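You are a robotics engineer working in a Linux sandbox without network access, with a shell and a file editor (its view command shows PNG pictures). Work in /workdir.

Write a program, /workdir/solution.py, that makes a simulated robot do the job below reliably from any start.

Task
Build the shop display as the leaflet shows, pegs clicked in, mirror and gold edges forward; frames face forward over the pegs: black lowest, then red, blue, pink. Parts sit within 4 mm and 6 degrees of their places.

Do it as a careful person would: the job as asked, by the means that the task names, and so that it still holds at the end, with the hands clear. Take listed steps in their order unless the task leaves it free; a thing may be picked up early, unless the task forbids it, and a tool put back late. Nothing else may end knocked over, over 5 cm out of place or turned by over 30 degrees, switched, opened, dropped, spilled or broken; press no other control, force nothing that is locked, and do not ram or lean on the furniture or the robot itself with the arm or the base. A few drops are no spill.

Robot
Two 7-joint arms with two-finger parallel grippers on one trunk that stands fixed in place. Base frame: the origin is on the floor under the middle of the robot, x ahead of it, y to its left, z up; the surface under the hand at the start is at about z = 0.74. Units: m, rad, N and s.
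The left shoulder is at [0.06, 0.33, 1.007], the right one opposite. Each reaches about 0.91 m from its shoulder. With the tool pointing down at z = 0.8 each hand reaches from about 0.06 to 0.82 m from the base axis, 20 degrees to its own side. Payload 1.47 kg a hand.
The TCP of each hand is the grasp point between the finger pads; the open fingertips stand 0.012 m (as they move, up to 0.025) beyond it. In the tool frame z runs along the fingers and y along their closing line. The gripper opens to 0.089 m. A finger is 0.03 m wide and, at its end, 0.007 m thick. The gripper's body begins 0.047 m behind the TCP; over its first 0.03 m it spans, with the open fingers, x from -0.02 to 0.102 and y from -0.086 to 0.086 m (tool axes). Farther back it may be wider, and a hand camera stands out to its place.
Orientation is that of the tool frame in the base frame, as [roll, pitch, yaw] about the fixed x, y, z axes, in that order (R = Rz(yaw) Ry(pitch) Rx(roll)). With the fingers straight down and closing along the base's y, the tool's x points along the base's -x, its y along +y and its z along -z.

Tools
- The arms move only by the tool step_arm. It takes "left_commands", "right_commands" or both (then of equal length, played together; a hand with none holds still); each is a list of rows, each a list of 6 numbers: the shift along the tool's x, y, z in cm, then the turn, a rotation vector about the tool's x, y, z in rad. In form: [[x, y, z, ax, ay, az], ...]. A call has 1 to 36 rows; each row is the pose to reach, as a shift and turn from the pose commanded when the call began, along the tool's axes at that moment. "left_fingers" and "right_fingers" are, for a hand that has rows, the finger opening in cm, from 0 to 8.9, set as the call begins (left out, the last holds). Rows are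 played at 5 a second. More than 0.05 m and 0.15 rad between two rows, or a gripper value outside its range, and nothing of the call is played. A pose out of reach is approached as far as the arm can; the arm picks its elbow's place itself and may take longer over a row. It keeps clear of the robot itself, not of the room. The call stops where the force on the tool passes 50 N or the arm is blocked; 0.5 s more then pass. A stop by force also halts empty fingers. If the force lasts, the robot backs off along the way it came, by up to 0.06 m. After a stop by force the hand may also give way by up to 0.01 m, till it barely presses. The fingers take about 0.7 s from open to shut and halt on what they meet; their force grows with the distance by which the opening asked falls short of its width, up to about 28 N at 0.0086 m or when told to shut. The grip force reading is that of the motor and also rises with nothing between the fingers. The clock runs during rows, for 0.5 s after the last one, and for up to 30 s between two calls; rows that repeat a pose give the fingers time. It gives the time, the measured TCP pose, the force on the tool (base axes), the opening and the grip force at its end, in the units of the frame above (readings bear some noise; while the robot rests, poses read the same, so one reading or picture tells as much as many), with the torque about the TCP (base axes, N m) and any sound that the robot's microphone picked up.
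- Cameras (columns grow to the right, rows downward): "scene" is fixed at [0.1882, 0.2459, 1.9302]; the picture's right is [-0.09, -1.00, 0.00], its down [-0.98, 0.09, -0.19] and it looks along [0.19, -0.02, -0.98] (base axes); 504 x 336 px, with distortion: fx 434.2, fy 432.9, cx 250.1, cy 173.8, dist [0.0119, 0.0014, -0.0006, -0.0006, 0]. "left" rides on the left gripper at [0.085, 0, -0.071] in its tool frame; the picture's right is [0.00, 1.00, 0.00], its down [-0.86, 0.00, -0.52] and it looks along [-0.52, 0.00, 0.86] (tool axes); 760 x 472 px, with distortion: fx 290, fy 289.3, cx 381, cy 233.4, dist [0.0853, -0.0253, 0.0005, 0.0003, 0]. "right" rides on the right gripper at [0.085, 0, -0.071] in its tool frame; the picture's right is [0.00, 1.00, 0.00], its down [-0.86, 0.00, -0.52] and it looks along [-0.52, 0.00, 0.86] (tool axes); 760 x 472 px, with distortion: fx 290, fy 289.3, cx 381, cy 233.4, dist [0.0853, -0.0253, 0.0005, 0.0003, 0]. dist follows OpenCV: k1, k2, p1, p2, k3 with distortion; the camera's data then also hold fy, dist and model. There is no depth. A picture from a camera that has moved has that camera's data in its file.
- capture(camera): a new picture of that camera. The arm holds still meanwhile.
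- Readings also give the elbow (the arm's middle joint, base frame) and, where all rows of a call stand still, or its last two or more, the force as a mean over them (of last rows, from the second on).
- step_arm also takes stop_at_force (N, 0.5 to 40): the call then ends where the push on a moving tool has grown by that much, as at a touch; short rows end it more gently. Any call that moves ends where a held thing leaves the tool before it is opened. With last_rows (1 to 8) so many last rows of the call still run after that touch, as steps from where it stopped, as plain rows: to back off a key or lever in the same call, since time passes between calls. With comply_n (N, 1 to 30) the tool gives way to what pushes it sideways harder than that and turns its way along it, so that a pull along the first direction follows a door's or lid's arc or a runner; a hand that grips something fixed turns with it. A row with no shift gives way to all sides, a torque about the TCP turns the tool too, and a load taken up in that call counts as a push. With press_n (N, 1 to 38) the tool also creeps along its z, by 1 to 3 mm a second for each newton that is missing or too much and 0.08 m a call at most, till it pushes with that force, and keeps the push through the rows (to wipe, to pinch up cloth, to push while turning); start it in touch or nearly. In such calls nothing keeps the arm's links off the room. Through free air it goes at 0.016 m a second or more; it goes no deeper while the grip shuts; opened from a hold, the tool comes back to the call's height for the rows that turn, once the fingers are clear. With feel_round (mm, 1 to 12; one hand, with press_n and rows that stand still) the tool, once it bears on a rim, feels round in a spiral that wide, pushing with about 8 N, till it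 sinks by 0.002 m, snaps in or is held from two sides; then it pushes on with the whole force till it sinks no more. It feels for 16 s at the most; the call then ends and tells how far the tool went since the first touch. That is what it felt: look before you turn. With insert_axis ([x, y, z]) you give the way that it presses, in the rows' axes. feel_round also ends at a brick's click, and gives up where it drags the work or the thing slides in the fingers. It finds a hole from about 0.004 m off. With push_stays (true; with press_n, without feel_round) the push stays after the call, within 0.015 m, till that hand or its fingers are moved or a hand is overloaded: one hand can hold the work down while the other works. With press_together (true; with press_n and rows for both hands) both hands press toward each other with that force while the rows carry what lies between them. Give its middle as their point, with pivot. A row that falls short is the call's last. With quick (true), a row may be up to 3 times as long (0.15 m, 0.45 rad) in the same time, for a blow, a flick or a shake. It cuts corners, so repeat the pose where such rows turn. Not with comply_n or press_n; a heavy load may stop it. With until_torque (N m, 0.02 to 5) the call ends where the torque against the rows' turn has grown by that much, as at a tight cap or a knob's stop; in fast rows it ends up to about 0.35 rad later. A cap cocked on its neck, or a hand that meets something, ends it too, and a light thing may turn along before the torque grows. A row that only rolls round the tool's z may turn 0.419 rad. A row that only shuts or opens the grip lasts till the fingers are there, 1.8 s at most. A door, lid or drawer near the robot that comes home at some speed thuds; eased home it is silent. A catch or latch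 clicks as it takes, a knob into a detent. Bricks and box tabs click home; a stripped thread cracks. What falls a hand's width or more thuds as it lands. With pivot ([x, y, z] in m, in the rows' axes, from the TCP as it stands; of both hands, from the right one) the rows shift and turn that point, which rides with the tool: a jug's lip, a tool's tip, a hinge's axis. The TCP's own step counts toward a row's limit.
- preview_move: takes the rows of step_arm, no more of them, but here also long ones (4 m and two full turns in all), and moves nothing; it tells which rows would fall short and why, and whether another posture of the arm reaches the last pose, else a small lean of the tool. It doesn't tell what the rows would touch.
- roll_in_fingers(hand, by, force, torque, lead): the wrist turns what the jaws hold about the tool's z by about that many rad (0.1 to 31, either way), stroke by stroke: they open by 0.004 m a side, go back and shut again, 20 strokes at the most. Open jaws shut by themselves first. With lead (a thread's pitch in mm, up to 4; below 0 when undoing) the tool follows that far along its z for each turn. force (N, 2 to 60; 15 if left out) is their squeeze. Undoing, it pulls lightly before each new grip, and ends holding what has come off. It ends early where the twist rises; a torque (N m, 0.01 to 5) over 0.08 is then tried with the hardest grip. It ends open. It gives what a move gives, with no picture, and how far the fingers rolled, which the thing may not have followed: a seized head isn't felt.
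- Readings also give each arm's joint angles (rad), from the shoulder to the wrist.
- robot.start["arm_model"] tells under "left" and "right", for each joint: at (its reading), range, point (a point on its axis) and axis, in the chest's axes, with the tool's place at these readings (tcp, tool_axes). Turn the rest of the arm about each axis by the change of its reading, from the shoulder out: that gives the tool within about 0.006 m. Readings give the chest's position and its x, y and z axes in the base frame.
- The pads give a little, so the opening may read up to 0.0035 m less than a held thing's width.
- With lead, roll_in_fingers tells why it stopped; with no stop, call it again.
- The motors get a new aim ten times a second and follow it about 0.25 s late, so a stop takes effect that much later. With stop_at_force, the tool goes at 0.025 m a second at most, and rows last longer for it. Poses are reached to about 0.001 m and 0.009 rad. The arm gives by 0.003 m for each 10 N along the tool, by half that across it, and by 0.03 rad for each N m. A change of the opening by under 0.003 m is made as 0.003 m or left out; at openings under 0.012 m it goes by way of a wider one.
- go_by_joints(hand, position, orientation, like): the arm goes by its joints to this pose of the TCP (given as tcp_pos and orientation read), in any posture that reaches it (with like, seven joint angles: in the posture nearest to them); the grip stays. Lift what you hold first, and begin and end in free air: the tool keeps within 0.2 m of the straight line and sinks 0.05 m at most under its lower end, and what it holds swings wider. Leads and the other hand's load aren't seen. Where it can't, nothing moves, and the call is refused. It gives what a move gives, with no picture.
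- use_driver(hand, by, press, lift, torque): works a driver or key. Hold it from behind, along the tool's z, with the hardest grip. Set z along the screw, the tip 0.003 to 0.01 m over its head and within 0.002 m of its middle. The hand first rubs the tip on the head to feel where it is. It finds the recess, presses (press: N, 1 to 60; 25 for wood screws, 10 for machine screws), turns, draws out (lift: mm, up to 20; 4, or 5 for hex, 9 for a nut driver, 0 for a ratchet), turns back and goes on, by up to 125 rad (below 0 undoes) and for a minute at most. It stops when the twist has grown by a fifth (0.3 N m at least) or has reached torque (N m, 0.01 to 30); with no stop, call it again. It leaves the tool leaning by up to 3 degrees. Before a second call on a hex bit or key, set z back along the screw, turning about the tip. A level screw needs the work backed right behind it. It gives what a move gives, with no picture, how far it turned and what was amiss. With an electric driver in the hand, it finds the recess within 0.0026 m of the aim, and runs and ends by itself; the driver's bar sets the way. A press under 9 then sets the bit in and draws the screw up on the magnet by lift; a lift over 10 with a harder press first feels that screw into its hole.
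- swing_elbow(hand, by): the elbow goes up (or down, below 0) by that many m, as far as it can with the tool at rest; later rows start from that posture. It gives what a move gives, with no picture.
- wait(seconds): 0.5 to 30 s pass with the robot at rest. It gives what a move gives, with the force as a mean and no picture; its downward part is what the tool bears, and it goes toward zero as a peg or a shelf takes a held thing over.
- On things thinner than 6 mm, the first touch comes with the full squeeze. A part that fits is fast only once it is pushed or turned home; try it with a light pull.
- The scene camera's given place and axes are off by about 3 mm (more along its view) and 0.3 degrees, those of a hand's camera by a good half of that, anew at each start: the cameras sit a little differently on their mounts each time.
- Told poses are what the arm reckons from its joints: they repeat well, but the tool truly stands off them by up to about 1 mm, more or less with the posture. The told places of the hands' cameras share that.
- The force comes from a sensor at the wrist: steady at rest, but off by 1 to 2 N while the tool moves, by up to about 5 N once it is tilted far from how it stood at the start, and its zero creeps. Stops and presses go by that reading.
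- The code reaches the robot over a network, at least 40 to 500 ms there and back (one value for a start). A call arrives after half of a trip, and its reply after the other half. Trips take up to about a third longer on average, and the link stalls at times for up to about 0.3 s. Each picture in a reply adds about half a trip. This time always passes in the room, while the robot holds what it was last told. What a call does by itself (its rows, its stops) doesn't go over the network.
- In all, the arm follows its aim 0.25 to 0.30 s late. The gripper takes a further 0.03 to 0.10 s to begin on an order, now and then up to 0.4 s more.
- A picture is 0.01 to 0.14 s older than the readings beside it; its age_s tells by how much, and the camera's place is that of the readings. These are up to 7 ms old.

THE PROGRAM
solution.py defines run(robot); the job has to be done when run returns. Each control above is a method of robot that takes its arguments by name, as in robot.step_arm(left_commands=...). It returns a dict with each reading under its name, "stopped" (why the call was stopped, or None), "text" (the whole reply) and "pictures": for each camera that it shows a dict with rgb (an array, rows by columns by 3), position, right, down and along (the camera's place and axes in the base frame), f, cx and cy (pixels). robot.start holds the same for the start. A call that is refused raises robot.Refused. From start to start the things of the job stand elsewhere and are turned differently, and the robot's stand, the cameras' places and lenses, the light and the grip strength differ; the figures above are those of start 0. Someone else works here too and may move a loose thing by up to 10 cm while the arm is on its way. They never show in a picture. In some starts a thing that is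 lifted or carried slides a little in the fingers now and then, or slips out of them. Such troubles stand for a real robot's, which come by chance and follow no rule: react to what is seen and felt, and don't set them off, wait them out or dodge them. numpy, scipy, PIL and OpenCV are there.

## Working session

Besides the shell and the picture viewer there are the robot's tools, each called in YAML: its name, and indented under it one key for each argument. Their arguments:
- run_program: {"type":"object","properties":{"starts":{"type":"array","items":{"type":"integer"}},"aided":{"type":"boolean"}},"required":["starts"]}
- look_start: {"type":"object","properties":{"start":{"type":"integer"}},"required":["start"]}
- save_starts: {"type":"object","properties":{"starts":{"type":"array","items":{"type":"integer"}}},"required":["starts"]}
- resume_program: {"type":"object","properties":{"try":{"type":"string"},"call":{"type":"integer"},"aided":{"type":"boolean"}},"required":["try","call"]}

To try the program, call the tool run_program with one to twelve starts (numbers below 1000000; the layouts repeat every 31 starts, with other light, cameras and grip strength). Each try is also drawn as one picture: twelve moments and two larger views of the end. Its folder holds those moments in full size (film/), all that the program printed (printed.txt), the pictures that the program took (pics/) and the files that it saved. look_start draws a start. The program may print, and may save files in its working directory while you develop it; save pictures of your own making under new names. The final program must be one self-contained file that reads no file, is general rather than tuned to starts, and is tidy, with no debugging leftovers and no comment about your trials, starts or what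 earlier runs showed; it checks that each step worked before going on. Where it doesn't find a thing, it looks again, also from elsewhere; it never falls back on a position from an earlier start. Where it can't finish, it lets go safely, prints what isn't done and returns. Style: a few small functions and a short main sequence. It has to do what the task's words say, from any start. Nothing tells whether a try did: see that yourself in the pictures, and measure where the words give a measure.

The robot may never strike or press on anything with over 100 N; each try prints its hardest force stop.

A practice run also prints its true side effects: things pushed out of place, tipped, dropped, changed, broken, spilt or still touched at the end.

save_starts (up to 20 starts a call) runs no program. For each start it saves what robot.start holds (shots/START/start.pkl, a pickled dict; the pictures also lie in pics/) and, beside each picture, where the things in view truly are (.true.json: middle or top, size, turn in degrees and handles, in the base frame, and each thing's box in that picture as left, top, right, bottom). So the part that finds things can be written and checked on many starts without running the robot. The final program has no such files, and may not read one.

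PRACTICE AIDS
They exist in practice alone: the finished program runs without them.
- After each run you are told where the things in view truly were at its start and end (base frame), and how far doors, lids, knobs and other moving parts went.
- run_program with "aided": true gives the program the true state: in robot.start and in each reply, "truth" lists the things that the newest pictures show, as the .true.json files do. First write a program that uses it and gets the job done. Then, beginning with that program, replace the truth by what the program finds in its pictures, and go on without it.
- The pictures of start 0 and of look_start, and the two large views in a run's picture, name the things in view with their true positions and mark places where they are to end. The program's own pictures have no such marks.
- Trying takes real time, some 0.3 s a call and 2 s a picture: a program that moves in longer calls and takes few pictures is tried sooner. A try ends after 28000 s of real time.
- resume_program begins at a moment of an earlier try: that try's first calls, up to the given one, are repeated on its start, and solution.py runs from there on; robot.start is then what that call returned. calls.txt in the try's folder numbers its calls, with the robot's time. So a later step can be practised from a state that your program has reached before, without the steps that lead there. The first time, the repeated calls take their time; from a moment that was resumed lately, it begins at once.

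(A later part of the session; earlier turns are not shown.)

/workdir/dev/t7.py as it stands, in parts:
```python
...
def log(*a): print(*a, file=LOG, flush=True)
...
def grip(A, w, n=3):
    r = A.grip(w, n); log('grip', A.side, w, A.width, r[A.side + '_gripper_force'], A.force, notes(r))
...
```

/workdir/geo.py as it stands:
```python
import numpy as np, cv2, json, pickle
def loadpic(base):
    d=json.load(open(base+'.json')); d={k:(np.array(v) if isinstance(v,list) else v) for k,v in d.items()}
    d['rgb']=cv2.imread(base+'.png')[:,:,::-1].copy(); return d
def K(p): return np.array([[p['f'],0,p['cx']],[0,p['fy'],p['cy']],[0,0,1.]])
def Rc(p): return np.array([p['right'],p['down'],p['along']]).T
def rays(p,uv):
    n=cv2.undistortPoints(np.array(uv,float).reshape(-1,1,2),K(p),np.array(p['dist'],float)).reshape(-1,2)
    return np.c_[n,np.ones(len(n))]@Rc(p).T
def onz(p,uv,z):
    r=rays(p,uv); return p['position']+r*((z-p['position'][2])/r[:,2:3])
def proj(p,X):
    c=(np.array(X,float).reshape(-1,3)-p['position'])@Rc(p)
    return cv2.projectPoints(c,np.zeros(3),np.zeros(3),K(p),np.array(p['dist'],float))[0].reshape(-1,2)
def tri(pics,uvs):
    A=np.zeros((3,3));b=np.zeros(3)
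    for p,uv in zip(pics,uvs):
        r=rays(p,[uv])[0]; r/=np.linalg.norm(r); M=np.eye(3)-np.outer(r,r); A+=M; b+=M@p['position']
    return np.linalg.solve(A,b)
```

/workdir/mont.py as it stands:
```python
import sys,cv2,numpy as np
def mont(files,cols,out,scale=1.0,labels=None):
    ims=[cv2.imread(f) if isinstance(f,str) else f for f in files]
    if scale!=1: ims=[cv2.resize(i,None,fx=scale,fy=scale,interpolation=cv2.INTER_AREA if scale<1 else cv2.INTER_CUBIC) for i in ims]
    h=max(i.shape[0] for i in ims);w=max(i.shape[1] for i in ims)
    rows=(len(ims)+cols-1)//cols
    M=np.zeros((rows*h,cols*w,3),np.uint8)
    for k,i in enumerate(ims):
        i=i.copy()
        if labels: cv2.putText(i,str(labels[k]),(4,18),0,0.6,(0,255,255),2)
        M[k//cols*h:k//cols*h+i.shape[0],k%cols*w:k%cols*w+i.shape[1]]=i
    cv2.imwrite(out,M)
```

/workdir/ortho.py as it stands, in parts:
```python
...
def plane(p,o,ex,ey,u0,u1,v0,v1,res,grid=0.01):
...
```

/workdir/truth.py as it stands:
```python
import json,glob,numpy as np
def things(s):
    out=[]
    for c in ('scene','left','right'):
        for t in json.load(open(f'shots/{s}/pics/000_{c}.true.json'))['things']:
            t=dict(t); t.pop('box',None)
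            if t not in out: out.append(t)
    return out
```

run_program:
  starts: [4,14,21,18,19,20,22,23,24,26,29]
  aided: true

```text
start 4: the program ran to its end; ended at 347 s after 244 calls; force stops 1, the hardest at 50 N; side effects: none; picture: runs/011_start4/film.png
truly, at the start (base frame, m): display plinth middle [0.469, 0.239, 0.75], turned 91.0 degrees; stepped side panel middle [0.503, 0.449, 0.819], turned 8.0 degrees; stepped side panel middle [0.51, 0.401, 0.819], turned 8.0 degrees; display shelf middle [0.422, 0.619, 0.754], turned -97.0 degrees; display frame middle [0.525, -0.086, 0.763], turned -120.0 degrees; display shelf middle [0.499, 0.609, 0.754], turned -97.0 degrees; display frame middle [0.361, -0.105, 0.763], turned -93.0 degrees; display shelf middle [0.577, 0.6, 0.754], turned -97.0 degrees; display frame middle [0.669, -0.1, 0.763], turned -92.0 degrees; display shelf middle [0.654, 0.591, 0.754], turned -97.0 degrees; display frame middle [0.446, -0.125, 0.763], turned -89.0 degrees; mirror panel middle [0.564, 0.103, 0.8], turned 0.0 degrees; header sign middle [0.565, 0.067, 0.766], turned 0.0 degrees; name plate middle [0.565, 0.031, 0.763], turned 0.0 degrees; nose peg middle [0.319, -0.111, 0.746], turned -16.0 degrees; nose peg middle [0.31, 0.117, 0.746], turned 98.0 degrees
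truly, at the end (base frame, m): display plinth middle [0.469, 0.239, 0.75], turned 91.0 degrees; stepped side panel middle [0.496, 0.45, 0.819], turned 8.0 degrees; stepped side panel middle [0.503, 0.402, 0.819], turned 8.0 degrees; display shelf middle [0.421, 0.619, 0.754], turned -97.0 degrees; display frame middle [0.56, -0.043, 0.756], turned 17.0 degrees; display shelf middle [0.499, 0.609, 0.754], turned -97.0 degrees; display frame middle [0.361, -0.105, 0.763], turned -93.0 degrees; display shelf middle [0.577, 0.6, 0.754], turned -97.0 degrees; display frame middle [0.669, -0.1, 0.763], turned -92.0 degrees; display shelf middle [0.654, 0.591, 0.754], turned -97.0 degrees; display frame middle [0.446, -0.125, 0.763], turned -89.0 degrees; mirror panel middle [0.564, 0.103, 0.8], turned 0.0 degrees; header sign middle [0.565, 0.067, 0.766], turned 0.0 degrees; name plate middle [0.565, 0.031, 0.763], turned 0.0 degrees; nose peg middle [0.319, -0.111, 0.746], turned -16.0 degrees; nose peg middle [0.31, 0.117, 0.746], turned 98.0 degrees

start 14: the program ran to its end; ended at 329 s after 260 calls; force stops 0; side effects: none; picture: runs/011_start14/film.png
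truly, at the start (base frame, m): display plinth middle [0.663, 0.25, 0.75], turned -90.0 degrees; stepped side panel middle [0.677, 0.442, 0.819], turned 5.0 degrees; stepped side panel middle [0.681, 0.395, 0.819], turned 5.0 degrees; display shelf middle [0.5, 0.647, 0.754], turned -96.0 degrees; display frame middle [0.835, 0.08, 0.763], turned -105.0 degrees; display shelf middle [0.577, 0.64, 0.754], turned -96.0 degrees; display frame middle [0.492, -0.098, 0.763], turned -71.0 degrees; display shelf middle [0.655, 0.632, 0.754], turned -96.0 degrees; display frame middle [0.713, -0.135, 0.763], turned -74.0 degrees; display shelf middle [0.732, 0.624, 0.754], turned -96.0 degrees; display frame middle [0.58, -0.122, 0.763], turned -91.0 degrees; mirror panel middle [0.694, 0.114, 0.8], turned 0.0 degrees; header sign middle [0.456, 0.084, 0.76], turned 102.0 degrees; name plate middle [0.694, 0.042, 0.763], turned 0.0 degrees; nose peg middle [0.466, 0.253, 0.746], turned 129.0 degrees; nose peg middle [0.467, 0.205, 0.746], turned 133.0 degrees
truly, at the end (base frame, m): display plinth middle [0.663, 0.25, 0.75], turned -90.0 degrees; stepped side panel middle [0.676, 0.441, 0.825], turned 5.0 degrees; stepped side panel middle [0.678, 0.393, 0.819], turned 5.0 degrees; display shelf middle [0.5, 0.648, 0.754], turned -96.0 degrees; display frame middle [0.835, 0.08, 0.763], turned -105.0 degrees; display shelf middle [0.577, 0.64, 0.754], turned -96.0 degrees; display frame middle [0.481, -0.099, 0.763], turned -59.0 degrees; display shelf middle [0.655, 0.632, 0.754], turned -96.0 degrees; display frame middle [0.713, -0.135, 0.763], turned -74.0 degrees; display shelf middle [0.732, 0.624, 0.754], turned -96.0 degrees; display frame middle [0.58, -0.122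, 0.763], turned -91.0 degrees; mirror panel middle [0.694, 0.114, 0.8], turned 0.0 degrees; header sign middle [0.456, 0.084, 0.76], turned 102.0 degrees; name plate middle [0.694, 0.042, 0.763], turned 0.0 degrees; nose peg middle [0.466, 0.253, 0.746], turned 129.0 degrees; nose peg middle [0.809, -0.084, 0.746], turned -62.0 degrees
truly, parts that move: right temple turns from 0 (shut) to 90 (open) degrees: 0 at the start, 0 to 0.3 on the way, 0.3 at the end

start 21: the program ran to its end; ended at 335 s after 260 calls; force stops 3, the hardest at 50 N; side effects: none; picture: runs/011_start21/film.png
truly, at the start (base frame, m): display plinth middle [0.463, 0.15, 0.75], turned -90.0 degrees; stepped side panel middle [0.494, 0.338, 0.819], turned -4.0 degrees; stepped side panel middle [0.49, 0.29, 0.819], turned -4.0 degrees; display shelf middle [0.384, 0.47, 0.754], turned -74.0 degrees; display frame middle [0.5, -0.197, 0.763], turned -98.0 degrees; display shelf middle [0.459, 0.491, 0.754], turned -74.0 degrees; display frame middle [0.343, -0.239, 0.763], turned -86.0 degrees; display shelf middle [0.534, 0.513, 0.754], turned -74.0 degrees; display frame middle [0.687, -0.168, 0.763], turned -84.0 degrees; display shelf middle [0.609, 0.534, 0.754], turned -74.0 degrees; display frame middle [0.392, -0.195, 0.763], turned -99.0 degrees; mirror panel middle [0.532, 0.003, 0.8], turned -2.0 degrees; header sign middle [0.531, -0.033, 0.766], turned -2.0 degrees; name plate middle [0.53, -0.069, 0.763], turned -2.0 degrees; nose peg middle [0.64, 0.189, 0.746], turned -109.0 degrees; nose peg middle [0.296, -0.147, 0.746], turned -39.0 degrees
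truly, at the end (base frame, m): display plinth middle [0.463, 0.15, 0.75], turned -90.0 degrees; stepped side panel middle [0.494, 0.339, 0.825], turned -4.0 degrees; stepped side panel middle [0.487, 0.291, 0.819], turned -4.0 degrees; display shelf middle [0.383, 0.467, 0.754], turned -74.0 degrees; display frame middle [0.492, -0.195, 0.763], turned -88.0 degrees; display shelf middle [0.459, 0.491, 0.754], turned -74.0 degrees; display frame middle [0.343, -0.239, 0.763], turned -86.0 degrees; display shelf middle [0.534, 0.513, 0.754], turned -74.0 degrees; display frame middle [0.687, -0.168, 0.763], turned -84.0 degrees; display shelf middle [0.609, 0.534, 0.754], turned -74.0 degrees; display frame middle [0.392, -0.195, 0.763], turned -99.0 degrees; mirror panel middle [0.532, 0.003, 0.8], turned -2.0 degrees; header sign middle [0.531, -0.033, 0.766], turned -2.0 degrees; name plate middle [0.53, -0.069, 0.763], turned -2.0 degrees; nose peg middle [0.64, 0.189, 0.746], turned -109.0 degrees; nose peg middle [0.296, -0.147, 0.746], turned -39.0 degrees

start 18: the program ran to its end; ended at 422 s after 260 calls; force stops 0; side effects: none; picture: runs/011_start18/film.png
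truly, at the start (base frame, m): display plinth middle [0.563, 0.3, 0.75], turned -90.0 degrees; stepped side panel middle [0.584, 0.491, 0.819], turned 0.0 degrees; stepped side panel middle [0.583, 0.443, 0.819], turned 0.0 degrees; display shelf middle [0.485, 0.694, 0.754], turned -103.0 degrees; display frame middle [0.578, -0.113, 0.763], turned -118.0 degrees; display shelf middle [0.561, 0.676, 0.754], turned -103.0 degrees; display frame middle [0.429, -0.066, 0.763], turned -85.0 degrees; display shelf middle [0.637, 0.658, 0.754], turned -103.0 degrees; display frame middle [0.677, -0.085, 0.763], turned -96.0 degrees; display shelf middle [0.712, 0.64, 0.754], turned -103.0 degrees; display frame middle [0.51, -0.105, 0.763], turned -86.0 degrees; mirror panel middle [0.552, 0.161, 0.8], turned 3.0 degrees; header sign middle [0.739, 0.13, 0.76], turned 141.0 degrees; name plate middle [0.556, 0.089, 0.763], turned 3.0 degrees; nose peg middle [0.359, 0.398, 0.746], turned 82.0 degrees; nose peg middle [0.381, -0.094, 0.746], turned -163.0 degrees
truly, at the end (base frame, m): display plinth middle [0.563, 0.3, 0.75], turned -90.0 degrees; stepped side panel middle [0.58, 0.49, 0.819], turned 0.0 degrees; stepped side panel middle [0.581, 0.442, 0.819], turned 0.0 degrees; display shelf middle [0.485, 0.694, 0.754], turned -103.0 degrees; display frame middle [0.57, -0.109, 0.763], turned -104.0 degrees; display shelf middle [0.561, 0.676, 0.754], turned -103.0 degrees; display frame middle [0.429, -0.066, 0.763], turned -85.0 degrees; display shelf middle [0.637, 0.658, 0.754], turned -103.0 degrees; display frame middle [0.677, -0.085, 0.763], turned -96.0 degrees; display shelf middle [0.712, 0.64, 0.754], turned -103.0 degrees; display frame middle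 [0.51, -0.105, 0.763], turned -86.0 degrees; mirror panel middle [0.552, 0.161, 0.8], turned 3.0 degrees; header sign middle [0.739, 0.13, 0.76], turned 141.0 degrees; name plate middle [0.556, 0.089, 0.763], turned 3.0 degrees; nose peg middle [0.359, 0.398, 0.746], turned 82.0 degrees; nose peg middle [0.381, -0.094, 0.746], turned -163.0 degrees

start 19: the program ran to its end; ended at 434 s after 260 calls; force stops 1, the hardest at 50 N; side effects: none; picture: runs/011_start19/film.png
truly, at the start (base frame, m): display plinth middle [0.598, 0.088, 0.75], turned 97.0 degrees; stepped side panel middle [0.588, 0.29, 0.819], turned 1.0 degrees; stepped side panel middle [0.589, 0.242, 0.819], turned 1.0 degrees; display shelf middle [0.416, 0.416, 0.754], turned -71.0 degrees; display frame middle [0.561, -0.236, 0.763], turned 99.0 degrees; display shelf middle [0.49, 0.441, 0.754], turned -71.0 degrees; display frame middle [0.41, -0.282, 0.763], turned -96.0 degrees; display shelf middle [0.564, 0.466, 0.754], turned -71.0 degrees; display frame middle [0.626, -0.231, 0.763], turned -92.0 degrees; display shelf middle [0.638, 0.491, 0.754], turned -71.0 degrees; display frame middle [0.505, -0.279, 0.763], turned -75.0 degrees; mirror panel middle [0.595, -0.054, 0.8], turned 0.0 degrees; header sign middle [0.366, 0.068, 0.76], turned -86.0 degrees; name plate middle [0.595, -0.126, 0.763], turned 0.0 degrees; nose peg middle [0.813, -0.101, 0.746], turned 86.0 degrees; nose peg middle [0.451, -0.184, 0.746], turned 92.0 degrees
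truly, at the end (base frame, m): display plinth middle [0.598, 0.088, 0.75], turned 97.0 degrees; stepped side panel middle [0.588, 0.289, 0.826], turned 1.0 degrees; stepped side panel middle [0.587, 0.241, 0.819], turned 1.0 degrees; display shelf middle [0.417, 0.415, 0.754], turned -71.0 degrees; display frame middle [0.56, -0.241, 0.763], turned 119.0 degrees; display shelf middle [0.49, 0.441, 0.754], turned -71.0 degrees; display frame middle [0.41, -0.282, 0.763], turned -96.0 degrees; display shelf middle [0.564, 0.466, 0.754], turned -71.0 degrees; display frame middle [0.626, -0.231, 0.763], turned -92.0 degrees; display shelf middle [0.638, 0.491, 0.754], turned -71.0 degrees; display frame middle [0.505, -0.279, 0.763], turned -75.0 degrees; mirror panel middle [0.595, -0.054, 0.8], turned 0.0 degrees; header sign middle [0.366, 0.068, 0.76], turned -86.0 degrees; name plate middle [0.595, -0.126, 0.763], turned 0.0 degrees; nose peg middle [0.813, -0.101, 0.746], turned 86.0 degrees; nose peg middle [0.451, -0.184, 0.746], turned 92.0 degrees

start 20: the program ran to its end; ended at 203 s after 158 calls; force stops 0; side effects: none; picture: runs/011_start20/film.png
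truly, at the start (base frame, m): display plinth middle [0.636, 0.283, 0.75], turned -94.0 degrees; stepped side panel middle [0.71, 0.496, 0.819], turned 5.0 degrees; stepped side panel middle [0.714, 0.448, 0.819], turned 5.0 degrees; display shelf middle [0.533, 0.672, 0.754], turned -89.0 degrees; display frame middle [0.412, -0.068, 0.763], turned -88.0 degrees; display shelf middle [0.611, 0.674, 0.754], turned -89.0 degrees; display frame middle [0.494, -0.08, 0.763], turned -94.0 degrees; display shelf middle [0.689, 0.676, 0.754], turned -89.0 degrees; display frame middle [0.624, -0.065, 0.763], turned -92.0 degrees; display shelf middle [0.767, 0.678, 0.754], turned -89.0 degrees; display frame middle [0.553, -0.108, 0.763], turned -68.0 degrees; mirror panel middle [0.636, 0.139, 0.8], turned 5.0 degrees; header sign middle [0.639, 0.103, 0.766], turned 5.0 degrees; name plate middle [0.642, 0.067, 0.763], turned 5.0 degrees; nose peg middle [0.846, 0.137, 0.746], turned -32.0 degrees; nose peg middle [0.666, -0.126, 0.746], turned -76.0 degrees
truly, at the end (base frame, m): display plinth middle [0.636, 0.283, 0.75], turned -94.0 degrees; stepped side panel middle [0.71, 0.496, 0.819], turned 5.0 degrees; stepped side panel middle [0.714, 0.448, 0.819], turned 5.0 degrees; display shelf middle [0.531, 0.672, 0.754], turned -89.0 degrees; display frame middle [0.408, -0.068, 0.763], turned -80.0 degrees; display shelf middle [0.611, 0.674, 0.754], turned -89.0 degrees; display frame middle [0.494, -0.08, 0.763], turned -94.0 degrees; display shelf middle [0.689, 0.676, 0.754], turned -89.0 degrees; display frame middle [0.624, -0.065, 0.763], turned -92.0 degrees; display shelf middle [0.767, 0.678, 0.754], turned -89.0 degrees; display frame middle [0.553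, -0.108, 0.763], turned -68.0 degrees; mirror panel middle [0.636, 0.139, 0.8], turned 5.0 degrees; header sign middle [0.639, 0.103, 0.766], turned 5.0 degrees; name plate middle [0.642, 0.067, 0.763], turned 5.0 degrees; nose peg middle [0.454, 0.339, 0.746], turned 20.0 degrees; nose peg middle [0.43, 0.291, 0.746], turned -6.0 degrees
truly, parts that move: right temple turns from 0 (shut) to 90 (open) degrees: 0.1 at the start, 0 to 0.1 on the way, 0.1 at the end

start 22: the program ran to its end; ended at 313 s after 260 calls; force stops 0; side effects: none; picture: runs/011_start22/film.png
truly, at the start (base frame, m): display plinth middle [0.455, 0.128, 0.75], turned 89.0 degrees; stepped side panel middle [0.524, 0.362, 0.819], turned -6.0 degrees; stepped side panel middle [0.519, 0.314, 0.819], turned -6.0 degrees; display shelf middle [0.43, 0.562, 0.754], turned -101.0 degrees; display frame middle [0.687, -0.216, 0.763], turned -126.0 degrees; display shelf middle [0.507, 0.547, 0.754], turned -101.0 degrees; display frame middle [0.357, -0.184, 0.763], turned -117.0 degrees; display shelf middle [0.583, 0.532, 0.754], turned -101.0 degrees; display frame middle [0.613, -0.223, 0.763], turned -86.0 degrees; display shelf middle [0.66, 0.517, 0.754], turned -101.0 degrees; display frame middle [0.458, -0.217, 0.763], turned -114.0 degrees; mirror panel middle [0.545, -0.004, 0.8], turned 0.0 degrees; header sign middle [0.697, -0.054, 0.76], turned 91.0 degrees; name plate middle [0.545, -0.076, 0.763], turned 0.0 degrees; nose peg middle [0.505, 0.264, 0.746], turned 4.0 degrees; nose peg middle [0.528, -0.166, 0.746], turned 21.0 degrees
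truly, at the end (base frame, m): display plinth middle [0.455, 0.128, 0.75], turned 89.0 degrees; stepped side panel middle [0.524, 0.362, 0.826], turned -6.0 degrees; stepped side panel middle [0.518, 0.315, 0.819], turned -6.0 degrees; display shelf middle [0.429, 0.562, 0.754], turned -101.0 degrees; display frame middle [0.687, -0.216, 0.763], turned -126.0 degrees; display shelf middle [0.507, 0.547, 0.754], turned -101.0 degrees; display frame middle [0.348, -0.178, 0.763], turned -103.0 degrees; display shelf middle [0.583, 0.532, 0.754], turned -101.0 degrees; display frame middle [0.613, -0.223, 0.763], turned -86.0 degrees; display shelf middle [0.66, 0.517, 0.754], turned -101.0 degrees; display frame middle [0.458, -0.217, 0.763], turned -114.0 degrees; mirror panel middle [0.545, -0.004, 0.8], turned 0.0 degrees; header sign middle [0.697, -0.054, 0.76], turned 91.0 degrees; name plate middle [0.545, -0.076, 0.763], turned 0.0 degrees; nose peg middle [0.505, 0.264, 0.746], turned 4.0 degrees; nose peg middle [0.528, -0.166, 0.746], turned 21.0 degrees

start 23: the program ran to its end; ended at 355 s after 260 calls; force stops 1, the hardest at 50 N; side effects: none; picture: runs/011_start23/film.png
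truly, at the start (base frame, m): display plinth middle [0.612, 0.175, 0.75], turned 89.0 degrees; stepped side panel middle [0.535, 0.413, 0.819], turned 0.0 degrees; stepped side panel middle [0.534, 0.365, 0.819], turned 0.0 degrees; display shelf middle [0.443, 0.577, 0.754], turned -93.0 degrees; display frame middle [0.679, -0.135, 0.763], turned 67.0 degrees; display shelf middle [0.521, 0.573, 0.754], turned -93.0 degrees; display frame middle [0.342, -0.146, 0.763], turned -88.0 degrees; display shelf middle [0.599, 0.569, 0.754], turned -93.0 degrees; display frame middle [0.604, -0.16, 0.763], turned -93.0 degrees; display shelf middle [0.677, 0.564, 0.754], turned -93.0 degrees; display frame middle [0.433, -0.139, 0.763], turned -121.0 degrees; mirror panel middle [0.519, 0.031, 0.8], turned -4.0 degrees; header sign middle [0.517, -0.005, 0.766], turned -4.0 degrees; name plate middle [0.515, -0.041, 0.763], turned -4.0 degrees; nose peg middle [0.381, -0.237, 0.746], turned -89.0 degrees; nose peg middle [0.301, -0.104, 0.746], turned -178.0 degrees
truly, at the end (base frame, m): display plinth middle [0.612, 0.175, 0.75], turned 89.0 degrees; stepped side panel middle [0.526, 0.412, 0.819], turned 0.0 degrees; stepped side panel middle [0.527, 0.364, 0.819], turned 0.0 degrees; display shelf middle [0.444, 0.578, 0.754], turned -93.0 degrees; display frame middle [0.679, -0.135, 0.763], turned 67.0 degrees; display shelf middle [0.521, 0.573, 0.754], turned -93.0 degrees; display frame middle [0.337, -0.145, 0.763], turned -76.0 degrees; display shelf middle [0.599, 0.569, 0.754], turned -93.0 degrees; display frame middle [0.604, -0.16, 0.763], turned -93.0 degrees; display shelf middle [0.677, 0.564, 0.754], turned -93.0 degrees; display frame middle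 [0.433, -0.139, 0.763], turned -121.0 degrees; mirror panel middle [0.519, 0.031, 0.8], turned -4.0 degrees; header sign middle [0.517, -0.005, 0.766], turned -4.0 degrees; name plate middle [0.515, -0.041, 0.763], turned -4.0 degrees; nose peg middle [0.381, -0.237, 0.746], turned -89.0 degrees; nose peg middle [0.301, -0.104, 0.746], turned -178.0 degrees

start 24: the program ran to its end; ended at 349 s after 260 calls; force stops 0; side effects: none; picture: runs/011_start24/film.png
truly, at the start (base frame, m): display plinth middle [0.481, 0.293, 0.75], turned -81.0 degrees; stepped side panel middle [0.543, 0.511, 0.819], turned -6.0 degrees; stepped side panel middle [0.538, 0.463, 0.819], turned -6.0 degrees; display shelf middle [0.375, 0.662, 0.754], turned -88.0 degrees; display frame middle [0.403, -0.13, 0.763], turned 91.0 degrees; display shelf middle [0.453, 0.665, 0.754], turned -88.0 degrees; display frame middle [0.318, 0.009, 0.763], turned -101.0 degrees; display shelf middle [0.531, 0.667, 0.754], turned -88.0 degrees; display frame middle [0.597, -0.076, 0.763], turned -93.0 degrees; display shelf middle [0.609, 0.67, 0.754], turned -88.0 degrees; display frame middle [0.46, -0.059, 0.763], turned -76.0 degrees; mirror panel middle [0.562, 0.126, 0.8], turned -6.0 degrees; header sign middle [0.725, 0.308, 0.76], turned -72.0 degrees; name plate middle [0.554, 0.054, 0.763], turned -6.0 degrees; nose peg middle [0.408, -0.033, 0.746], turned 12.0 degrees; nose peg middle [0.716, 0.108, 0.746], turned -176.0 degrees
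truly, at the end (base frame, m): display plinth middle [0.481, 0.293, 0.75], turned -81.0 degrees; stepped side panel middle [0.542, 0.512, 0.819], turned -6.0 degrees; stepped side panel middle [0.537, 0.464, 0.819], turned -6.0 degrees; display shelf middle [0.375, 0.662, 0.754], turned -88.0 degrees; display frame middle [0.404, -0.132, 0.763], turned 107.0 degrees; display shelf middle [0.453, 0.665, 0.754], turned -88.0 degrees; display frame middle [0.318, 0.009, 0.763], turned -101.0 degrees; display shelf middle [0.531, 0.667, 0.754], turned -88.0 degrees; display frame middle [0.597, -0.076, 0.763], turned -93.0 degrees; display shelf middle [0.609, 0.67, 0.754], turned -88.0 degrees; display frame middle [0.46, -0.059, 0.763], turned -76.0 degrees; mirror panel middle [0.562, 0.126, 0.8], turned -6.0 degrees; header sign middle [0.725, 0.308, 0.76], turned -72.0 degrees; name plate middle [0.554, 0.054, 0.763], turned -6.0 degrees; nose peg middle [0.408, -0.033, 0.746], turned 12.0 degrees; nose peg middle [0.716, 0.108, 0.746], turned -176.0 degrees
truly, parts that move: right temple turns from 0 (shut) to 90 (open) degrees: 0.3 at the start, 0.2 to 0.4 on the way, 0.3 at the end

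start 26: the program ran to its end; ended at 318 s after 228 calls; force stops 0; side effects: none; picture: runs/011_start26/film.png
truly, at the start (base frame, m): display plinth middle [0.563, 0.25, 0.75], turned -90.0 degrees; stepped side panel middle [0.654, 0.441, 0.819], turned 2.0 degrees; stepped side panel middle [0.656, 0.393, 0.819], turned 2.0 degrees; display shelf middle [0.497, 0.623, 0.754], turned -90.0 degrees; display frame middle [0.874, 0.136, 0.763], turned 93.0 degrees; display shelf middle [0.575, 0.623, 0.754], turned -90.0 degrees; display frame middle [0.386, -0.115, 0.763], turned -78.0 degrees; display shelf middle [0.653, 0.622, 0.754], turned -90.0 degrees; display frame middle [0.663, -0.128, 0.763], turned -68.0 degrees; display shelf middle [0.731, 0.622, 0.754], turned -90.0 degrees; display frame middle [0.463, -0.118, 0.763], turned -86.0 degrees; mirror panel middle [0.595, 0.102, 0.8], turned -3.0 degrees; header sign middle [0.405, 0.237, 0.76], turned -96.0 degrees; name plate middle [0.591, 0.03, 0.763], turned -3.0 degrees; nose peg middle [0.595, -0.039, 0.746], turned 12.0 degrees; nose peg middle [0.354, 0.152, 0.746], turned 6.0 degrees
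truly, at the end (base frame, m): display plinth middle [0.563, 0.25, 0.75], turned -90.0 degrees; stepped side panel middle [0.653, 0.443, 0.825], turned 2.0 degrees; stepped side panel middle [0.652, 0.394, 0.819], turned 2.0 degrees; display shelf middle [0.497, 0.623, 0.754], turned -90.0 degrees; display frame middle [0.874, 0.136, 0.763], turned 93.0 degrees; display shelf middle [0.575, 0.623, 0.754], turned -90.0 degrees; display frame middle [0.375, -0.118, 0.763], turned -59.0 degrees; display shelf middle [0.653, 0.622, 0.754], turned -90.0 degrees; display frame middle [0.663, -0.128, 0.763], turned -68.0 degrees; display shelf middle [0.731, 0.622, 0.754], turned -90.0 degrees; display frame middle [0.463, -0.118, 0.763], turned -86.0 degrees; mirror panel middle [0.595, 0.102, 0.8], turned -3.0 degrees; header sign middle [0.405, 0.237, 0.76], turned -96.0 degrees; name plate middle [0.591, 0.03, 0.763], turned -3.0 degrees; nose peg middle [0.595, -0.039, 0.746], turned 12.0 degrees; nose peg middle [0.406, 0.35, 0.746], turned 116.0 degrees

start 29: the program ran to its end; ended at 312 s after 260 calls; force stops 0; side effects: none; picture: runs/011_start29/film.png
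truly, at the start (base frame, m): display plinth middle [0.563, 0.2, 0.75], turned 87.0 degrees; stepped side panel middle [0.602, 0.394, 0.819], turned -6.0 degrees; stepped side panel middle [0.597, 0.346, 0.819], turned -6.0 degrees; display shelf middle [0.44, 0.611, 0.754], turned -107.0 degrees; display frame middle [0.483, -0.182, 0.763], turned -93.0 degrees; display shelf middle [0.515, 0.589, 0.754], turned -107.0 degrees; display frame middle [0.398, -0.191, 0.763], turned -96.0 degrees; display shelf middle [0.589, 0.566, 0.754], turned -107.0 degrees; display frame middle [0.581, -0.2, 0.763], turned -103.0 degrees; display shelf middle [0.664, 0.544, 0.754], turned -107.0 degrees; display frame middle [0.441, -0.156, 0.763], turned -95.0 degrees; mirror panel middle [0.561, 0.031, 0.8], turned -7.0 degrees; header sign middle [0.556, -0.005, 0.766], turned -7.0 degrees; name plate middle [0.551, -0.041, 0.763], turned -7.0 degrees; nose peg middle [0.397, 0.115, 0.746], turned -2.0 degrees; nose peg middle [0.344, 0.25, 0.746], turned 72.0 degrees
truly, at the end (base frame, m): display plinth middle [0.563, 0.2, 0.75], turned 87.0 degrees; stepped side panel middle [0.602, 0.394, 0.825], turned -6.0 degrees; stepped side panel middle [0.595, 0.346, 0.819], turned -6.0 degrees; display shelf middle [0.438, 0.611, 0.754], turned -107.0 degrees; display frame middle [0.477, -0.131, 0.763], turned -77.0 degrees; display shelf middle [0.515, 0.589, 0.754], turned -107.0 degrees; display frame middle [0.397, -0.191, 0.763], turned -95.0 degrees; display shelf middle [0.589, 0.566, 0.754], turned -107.0 degrees; display frame middle [0.581, -0.2, 0.763], turned -103.0 degrees; display shelf middle [0.664, 0.544, 0.754], turned -107.0 degrees; display frame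 middle [0.428, -0.154, 0.763], turned -86.0 degrees; mirror panel middle [0.561, 0.031, 0.8], turned -7.0 degrees; header sign middle [0.556, -0.005, 0.766], turned -7.0 degrees; name plate middle [0.551, -0.041, 0.763], turned -7.0 degrees; nose peg middle [0.344, 0.25, 0.746], turned 72.0 degrees; nose peg middle [0.75, -0.068, 0.746], turned -109.0 degrees
truly, parts that move: right temple turns from 0 (shut) to 90 (open) degrees: 0.1 at the start, -0 to 0.1 on the way, -0 at the end; left temple turns from 8 (shut) to 90 (open) degrees: 8 at the start, 8 to 8 on the way, 8 at the end
```

```bash
cd /workdir; python3 - <<'E'
import re,numpy as np
for s in (4,14,21,18,19,20,22,23,24,26,29):
    L=open(f'runs/011_start{s}/log.txt').read().split('\n'); out=[]; k=0
    for l in L:
        if l.startswith('CYCLE'): k+=1; name=l.split()[2][:5]; prev=None
        elif l.startswith('LOST'): out.append(f'#{k} {name} {l}'); prev='lost'
        elif l.startswith('S '):
            m=re.match(r'S (\S+) t=(\S+) \[([^\]]*)\] (\[[^\]]*\]) (\S+) (\S+) (\S+)',l); tag=m.group(1); d=np.array(list(map(float,m.group(3).split()))); yaw=float(m.group(5)); tilt=float(m.group(6))
            if tag=='open': c0=np.array(eval(m.group(4))); y0=yaw
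            if tag=='end':
                if prev is not None and isinstance(prev,str): out.append(f'    end {np.round((np.array(eval(m.group(4)))-c0)*1000)} dyaw {yaw-y0} tilt {tilt}')
                continue
            if prev is not None:
                lim=6 if (name=='frame' and tag=='3cm') else 2.5
                if np.abs(d-prev[0]).max()>lim or abs(tilt-prev[1])>(6 if name=='frame' and tag=='3cm' else 2): out.append(f'#{k} {name} {tag} t={m.group(2)} slid {d-prev[0]} tilt {prev[1]}->{tilt} w {m.group(7)}')
            prev=(d,tilt)
        elif 'passed' in l or 'limit' in l: out.append(f'#{k} {name} '+l[:150])
    print('==',s,k,'cycles'); print('\n'.join(out))
E
grep -h "stops so far: 1" runs/011_start19/log.txt | head -1 | cut -c1-300
```

```text
== 4 13 cycles
#4 shelf LOST at 3cm [-1.  1. 24.] stopped in row 6 (left hand): 
    end [-1.  0.  0.] dyaw 0.0 tilt 0.0
#7 side  left t=171.1 err [-1.4  0.3  1.5] rot [ 1.  5. -9.] F [ 0.  -0.2 -0.1] w 0.02 ['stops so far: 1, the hardest at 50 N', 'stopped in row 4 (left hand):
#9 shelf back t=242.4 slid [ 0.  1. -4.] tilt 0.0->0.0 w 0.048
#13 frame LOST at 20cm [  2.  -1. 199.] stopped in row 7 (right hand):
    end [32. 45. -7.] dyaw 130.0 tilt 90.0
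== 14 13 cycles
#2 side back t=62.1 slid [ 0.  1. -8.] tilt 2.0->1.0 w 0.0048
== 21 13 cycles
#3 side  left t=75.7 err [-0.  -0.5  6.9] rot [2. 2. 0.] F [-0.7 -0.2  2.2] w 0.0197 ['stops so far: 1, the hardest at 50 N', 'stopped in row 4 (left hand): t
#5 side  left t=120.0 err [-0.1 -0.1  6.8] rot [ 1. -2.  0.] F [0.  0.1 2.3] w 0.0201 ['stops so far: 2, the hardest at 50 N', 'stopped in row 5 (left hand): 
#10 side  left t=241.4 err [-0.9 -0.9  1.3] rot [-6. -5. -2.] F [ 0.4 -0.3  0.4] w 0.0201 ['stops so far: 3, the hardest at 50 N', 'stopped in row 5 (left hand
#10 side back t=253.0 slid [ 0.  2. -5.] tilt 4.0->4.0 w 0.0048
== 18 13 cycles

== 19 13 cycles
#7 side 3cm t=225.4 slid [-1. -3.  0.] tilt 3.0->4.0 w 0.0052
#12 side down left t=398.4 err [-0.9 -0.   0.8] rot [ 4. -2. -2.] F [ 0.   0.1 -0.5] w 0.0052 ['stops so far: 1, the hardest at 50 N', 'stopped in row 6 (left 
== 20 8 cycles
#2 shelf LOST at 20cm [ -1.  -0. 197.] stopped in row 7 (left hand): 
    end [-1. -1.  0.] dyaw 0.0 tilt 0.0
#5 shelf 3cm t=114.9 slid [-1.  1. -6.] tilt 0.0->0.0 w 0.048
== 22 13 cycles

== 23 13 cycles
#8 side  left t=204.8 err [-1.3 -1.   1.6] rot [-2. -2.  2.] F [-0.6  0.  -0.5] w 0.02 ['stops so far: 1, the hardest at 50 N', 'stopped in row 4 (left hand):
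== 24 13 cycles

== 26 13 cycles
#8 side LOST at back [-0.  1. 83.] stopped in row 5 (left hand): 
    end [-3.  1. -6.] dyaw 0.0 tilt 0.0
== 29 13 cycles
#2 side back t=57.4 slid [ 0.  1. -6.] tilt 1.0->1.0 w 0.0047
#6 frame 3cm t=141.6 slid [ -1.  49. -19.] tilt 0.0->0.0 w 0.016
#8 frame 3cm t=183.8 slid [ -5.  -1. -11.] tilt 11.0->1.0 w 0.0243
down left t=398.4 err [-0.9 -0.   0.8] rot [ 4. -2. -2.] F [ 0.   0.1 -0.5] w 0.0052 ['stops so far: 1, the hardest at 50 N', 'stopped in row 6 (left hand): the force on the tool passed its limit at 50 N (the readings']
```

```bash
cd /workdir
grep -A8 "CYCLE" runs/011_start29/log.txt | sed -n '51,60p' | cut -c1-200
cat > data.py <<'E'
import glob,re,numpy as np
from geo import loadpic
def survey_dir(s):
    for b in ('010','011','009'):
        d=f'runs/{b}_start{s}'
        if glob.glob(d): return d
def survey(s):
    f=sorted(glob.glob(survey_dir(s)+'/pics/*_[lr]*.png'))
    return [(x.split('_')[-1][:-4],loadpic(x[:-4])) for x in f[:10]]
E
python3 - <<'E'
from data import *
from ortho import *
from truth import things
from mont import mont
import numpy as np
out=[]
for s,name,k,z,box in ((5,'side',4,0.757,(-0.16,0.16,-0.09,0.06)),(5,'mirror',5,0.757,(-0.25,0.13,-0.12,0.04)),(5,'shelf',4,0.752,(-0.11,0.11,-0.06,0.3)),(13,'mirror',5,0.757,(-0.25,0.13,-0.12,0.04)),(13,'side',8,0.757,(-0.16,0.16,-0.09,0.06))):
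    T=[t for t in things(s) if name in t['name']]; t=T[0]; a=np.radians(t['yaw']); P=survey(s)
    ex,ey=np.array([np.cos(a),np.sin(a),0]),np.array([-np.sin(a),np.cos(a),0])
    if name=='shelf': ex,ey=ey,-ex; box=(-0.06,0.3,-0.11,0.11)
    out.append(plane(P[k][1],[*t['centre'][:2],z],ex,ey,*box,0.0005,0.02))
mont(out,2,'view/a.png')
E
```

```text
CYCLE display frame [0.483, -0.182, 0.763] -91.0
 right t=133.8 err [ 0.4 -1.5  0.6] rot [-2.  1. -3.] F [ 0.  -0.2  0. ] w 0.0395 []
 right t=134.8 err [ 1.2 -1.  -0.3] rot [-5.  4. -8.] F [ 0.  -0.1  0. ] w 0.0395 []
 right t=136.3 err [ 1.  -1.5 -0.1] rot [-7.  4. -6.] F [ 0.   0.4 -0.2] w 0.0395 []
 right t=137.9 err [ 1.2 -2.2 -0.2] rot [-5.  2. -8.] F [-0.1  0.3  0.1] w 0.0395 []
S open t=137.9 [ -5.   2. -10.] [0.483, -0.182, 0.763] -91.0 0 0.0395
grip right 0 0.0239 28.1 [0.  0.2 0. ] []
 right t=141.6 err [ 0.8 -2.   0.4] rot [-5.  2. -3.] F [ 0.2  0.1 -0.2] w 0.016 []
S 3cm t=141.6 [ -6.  51. -29.] [0.482, -0.133, 0.774] -85.0 0 0.016
--
```

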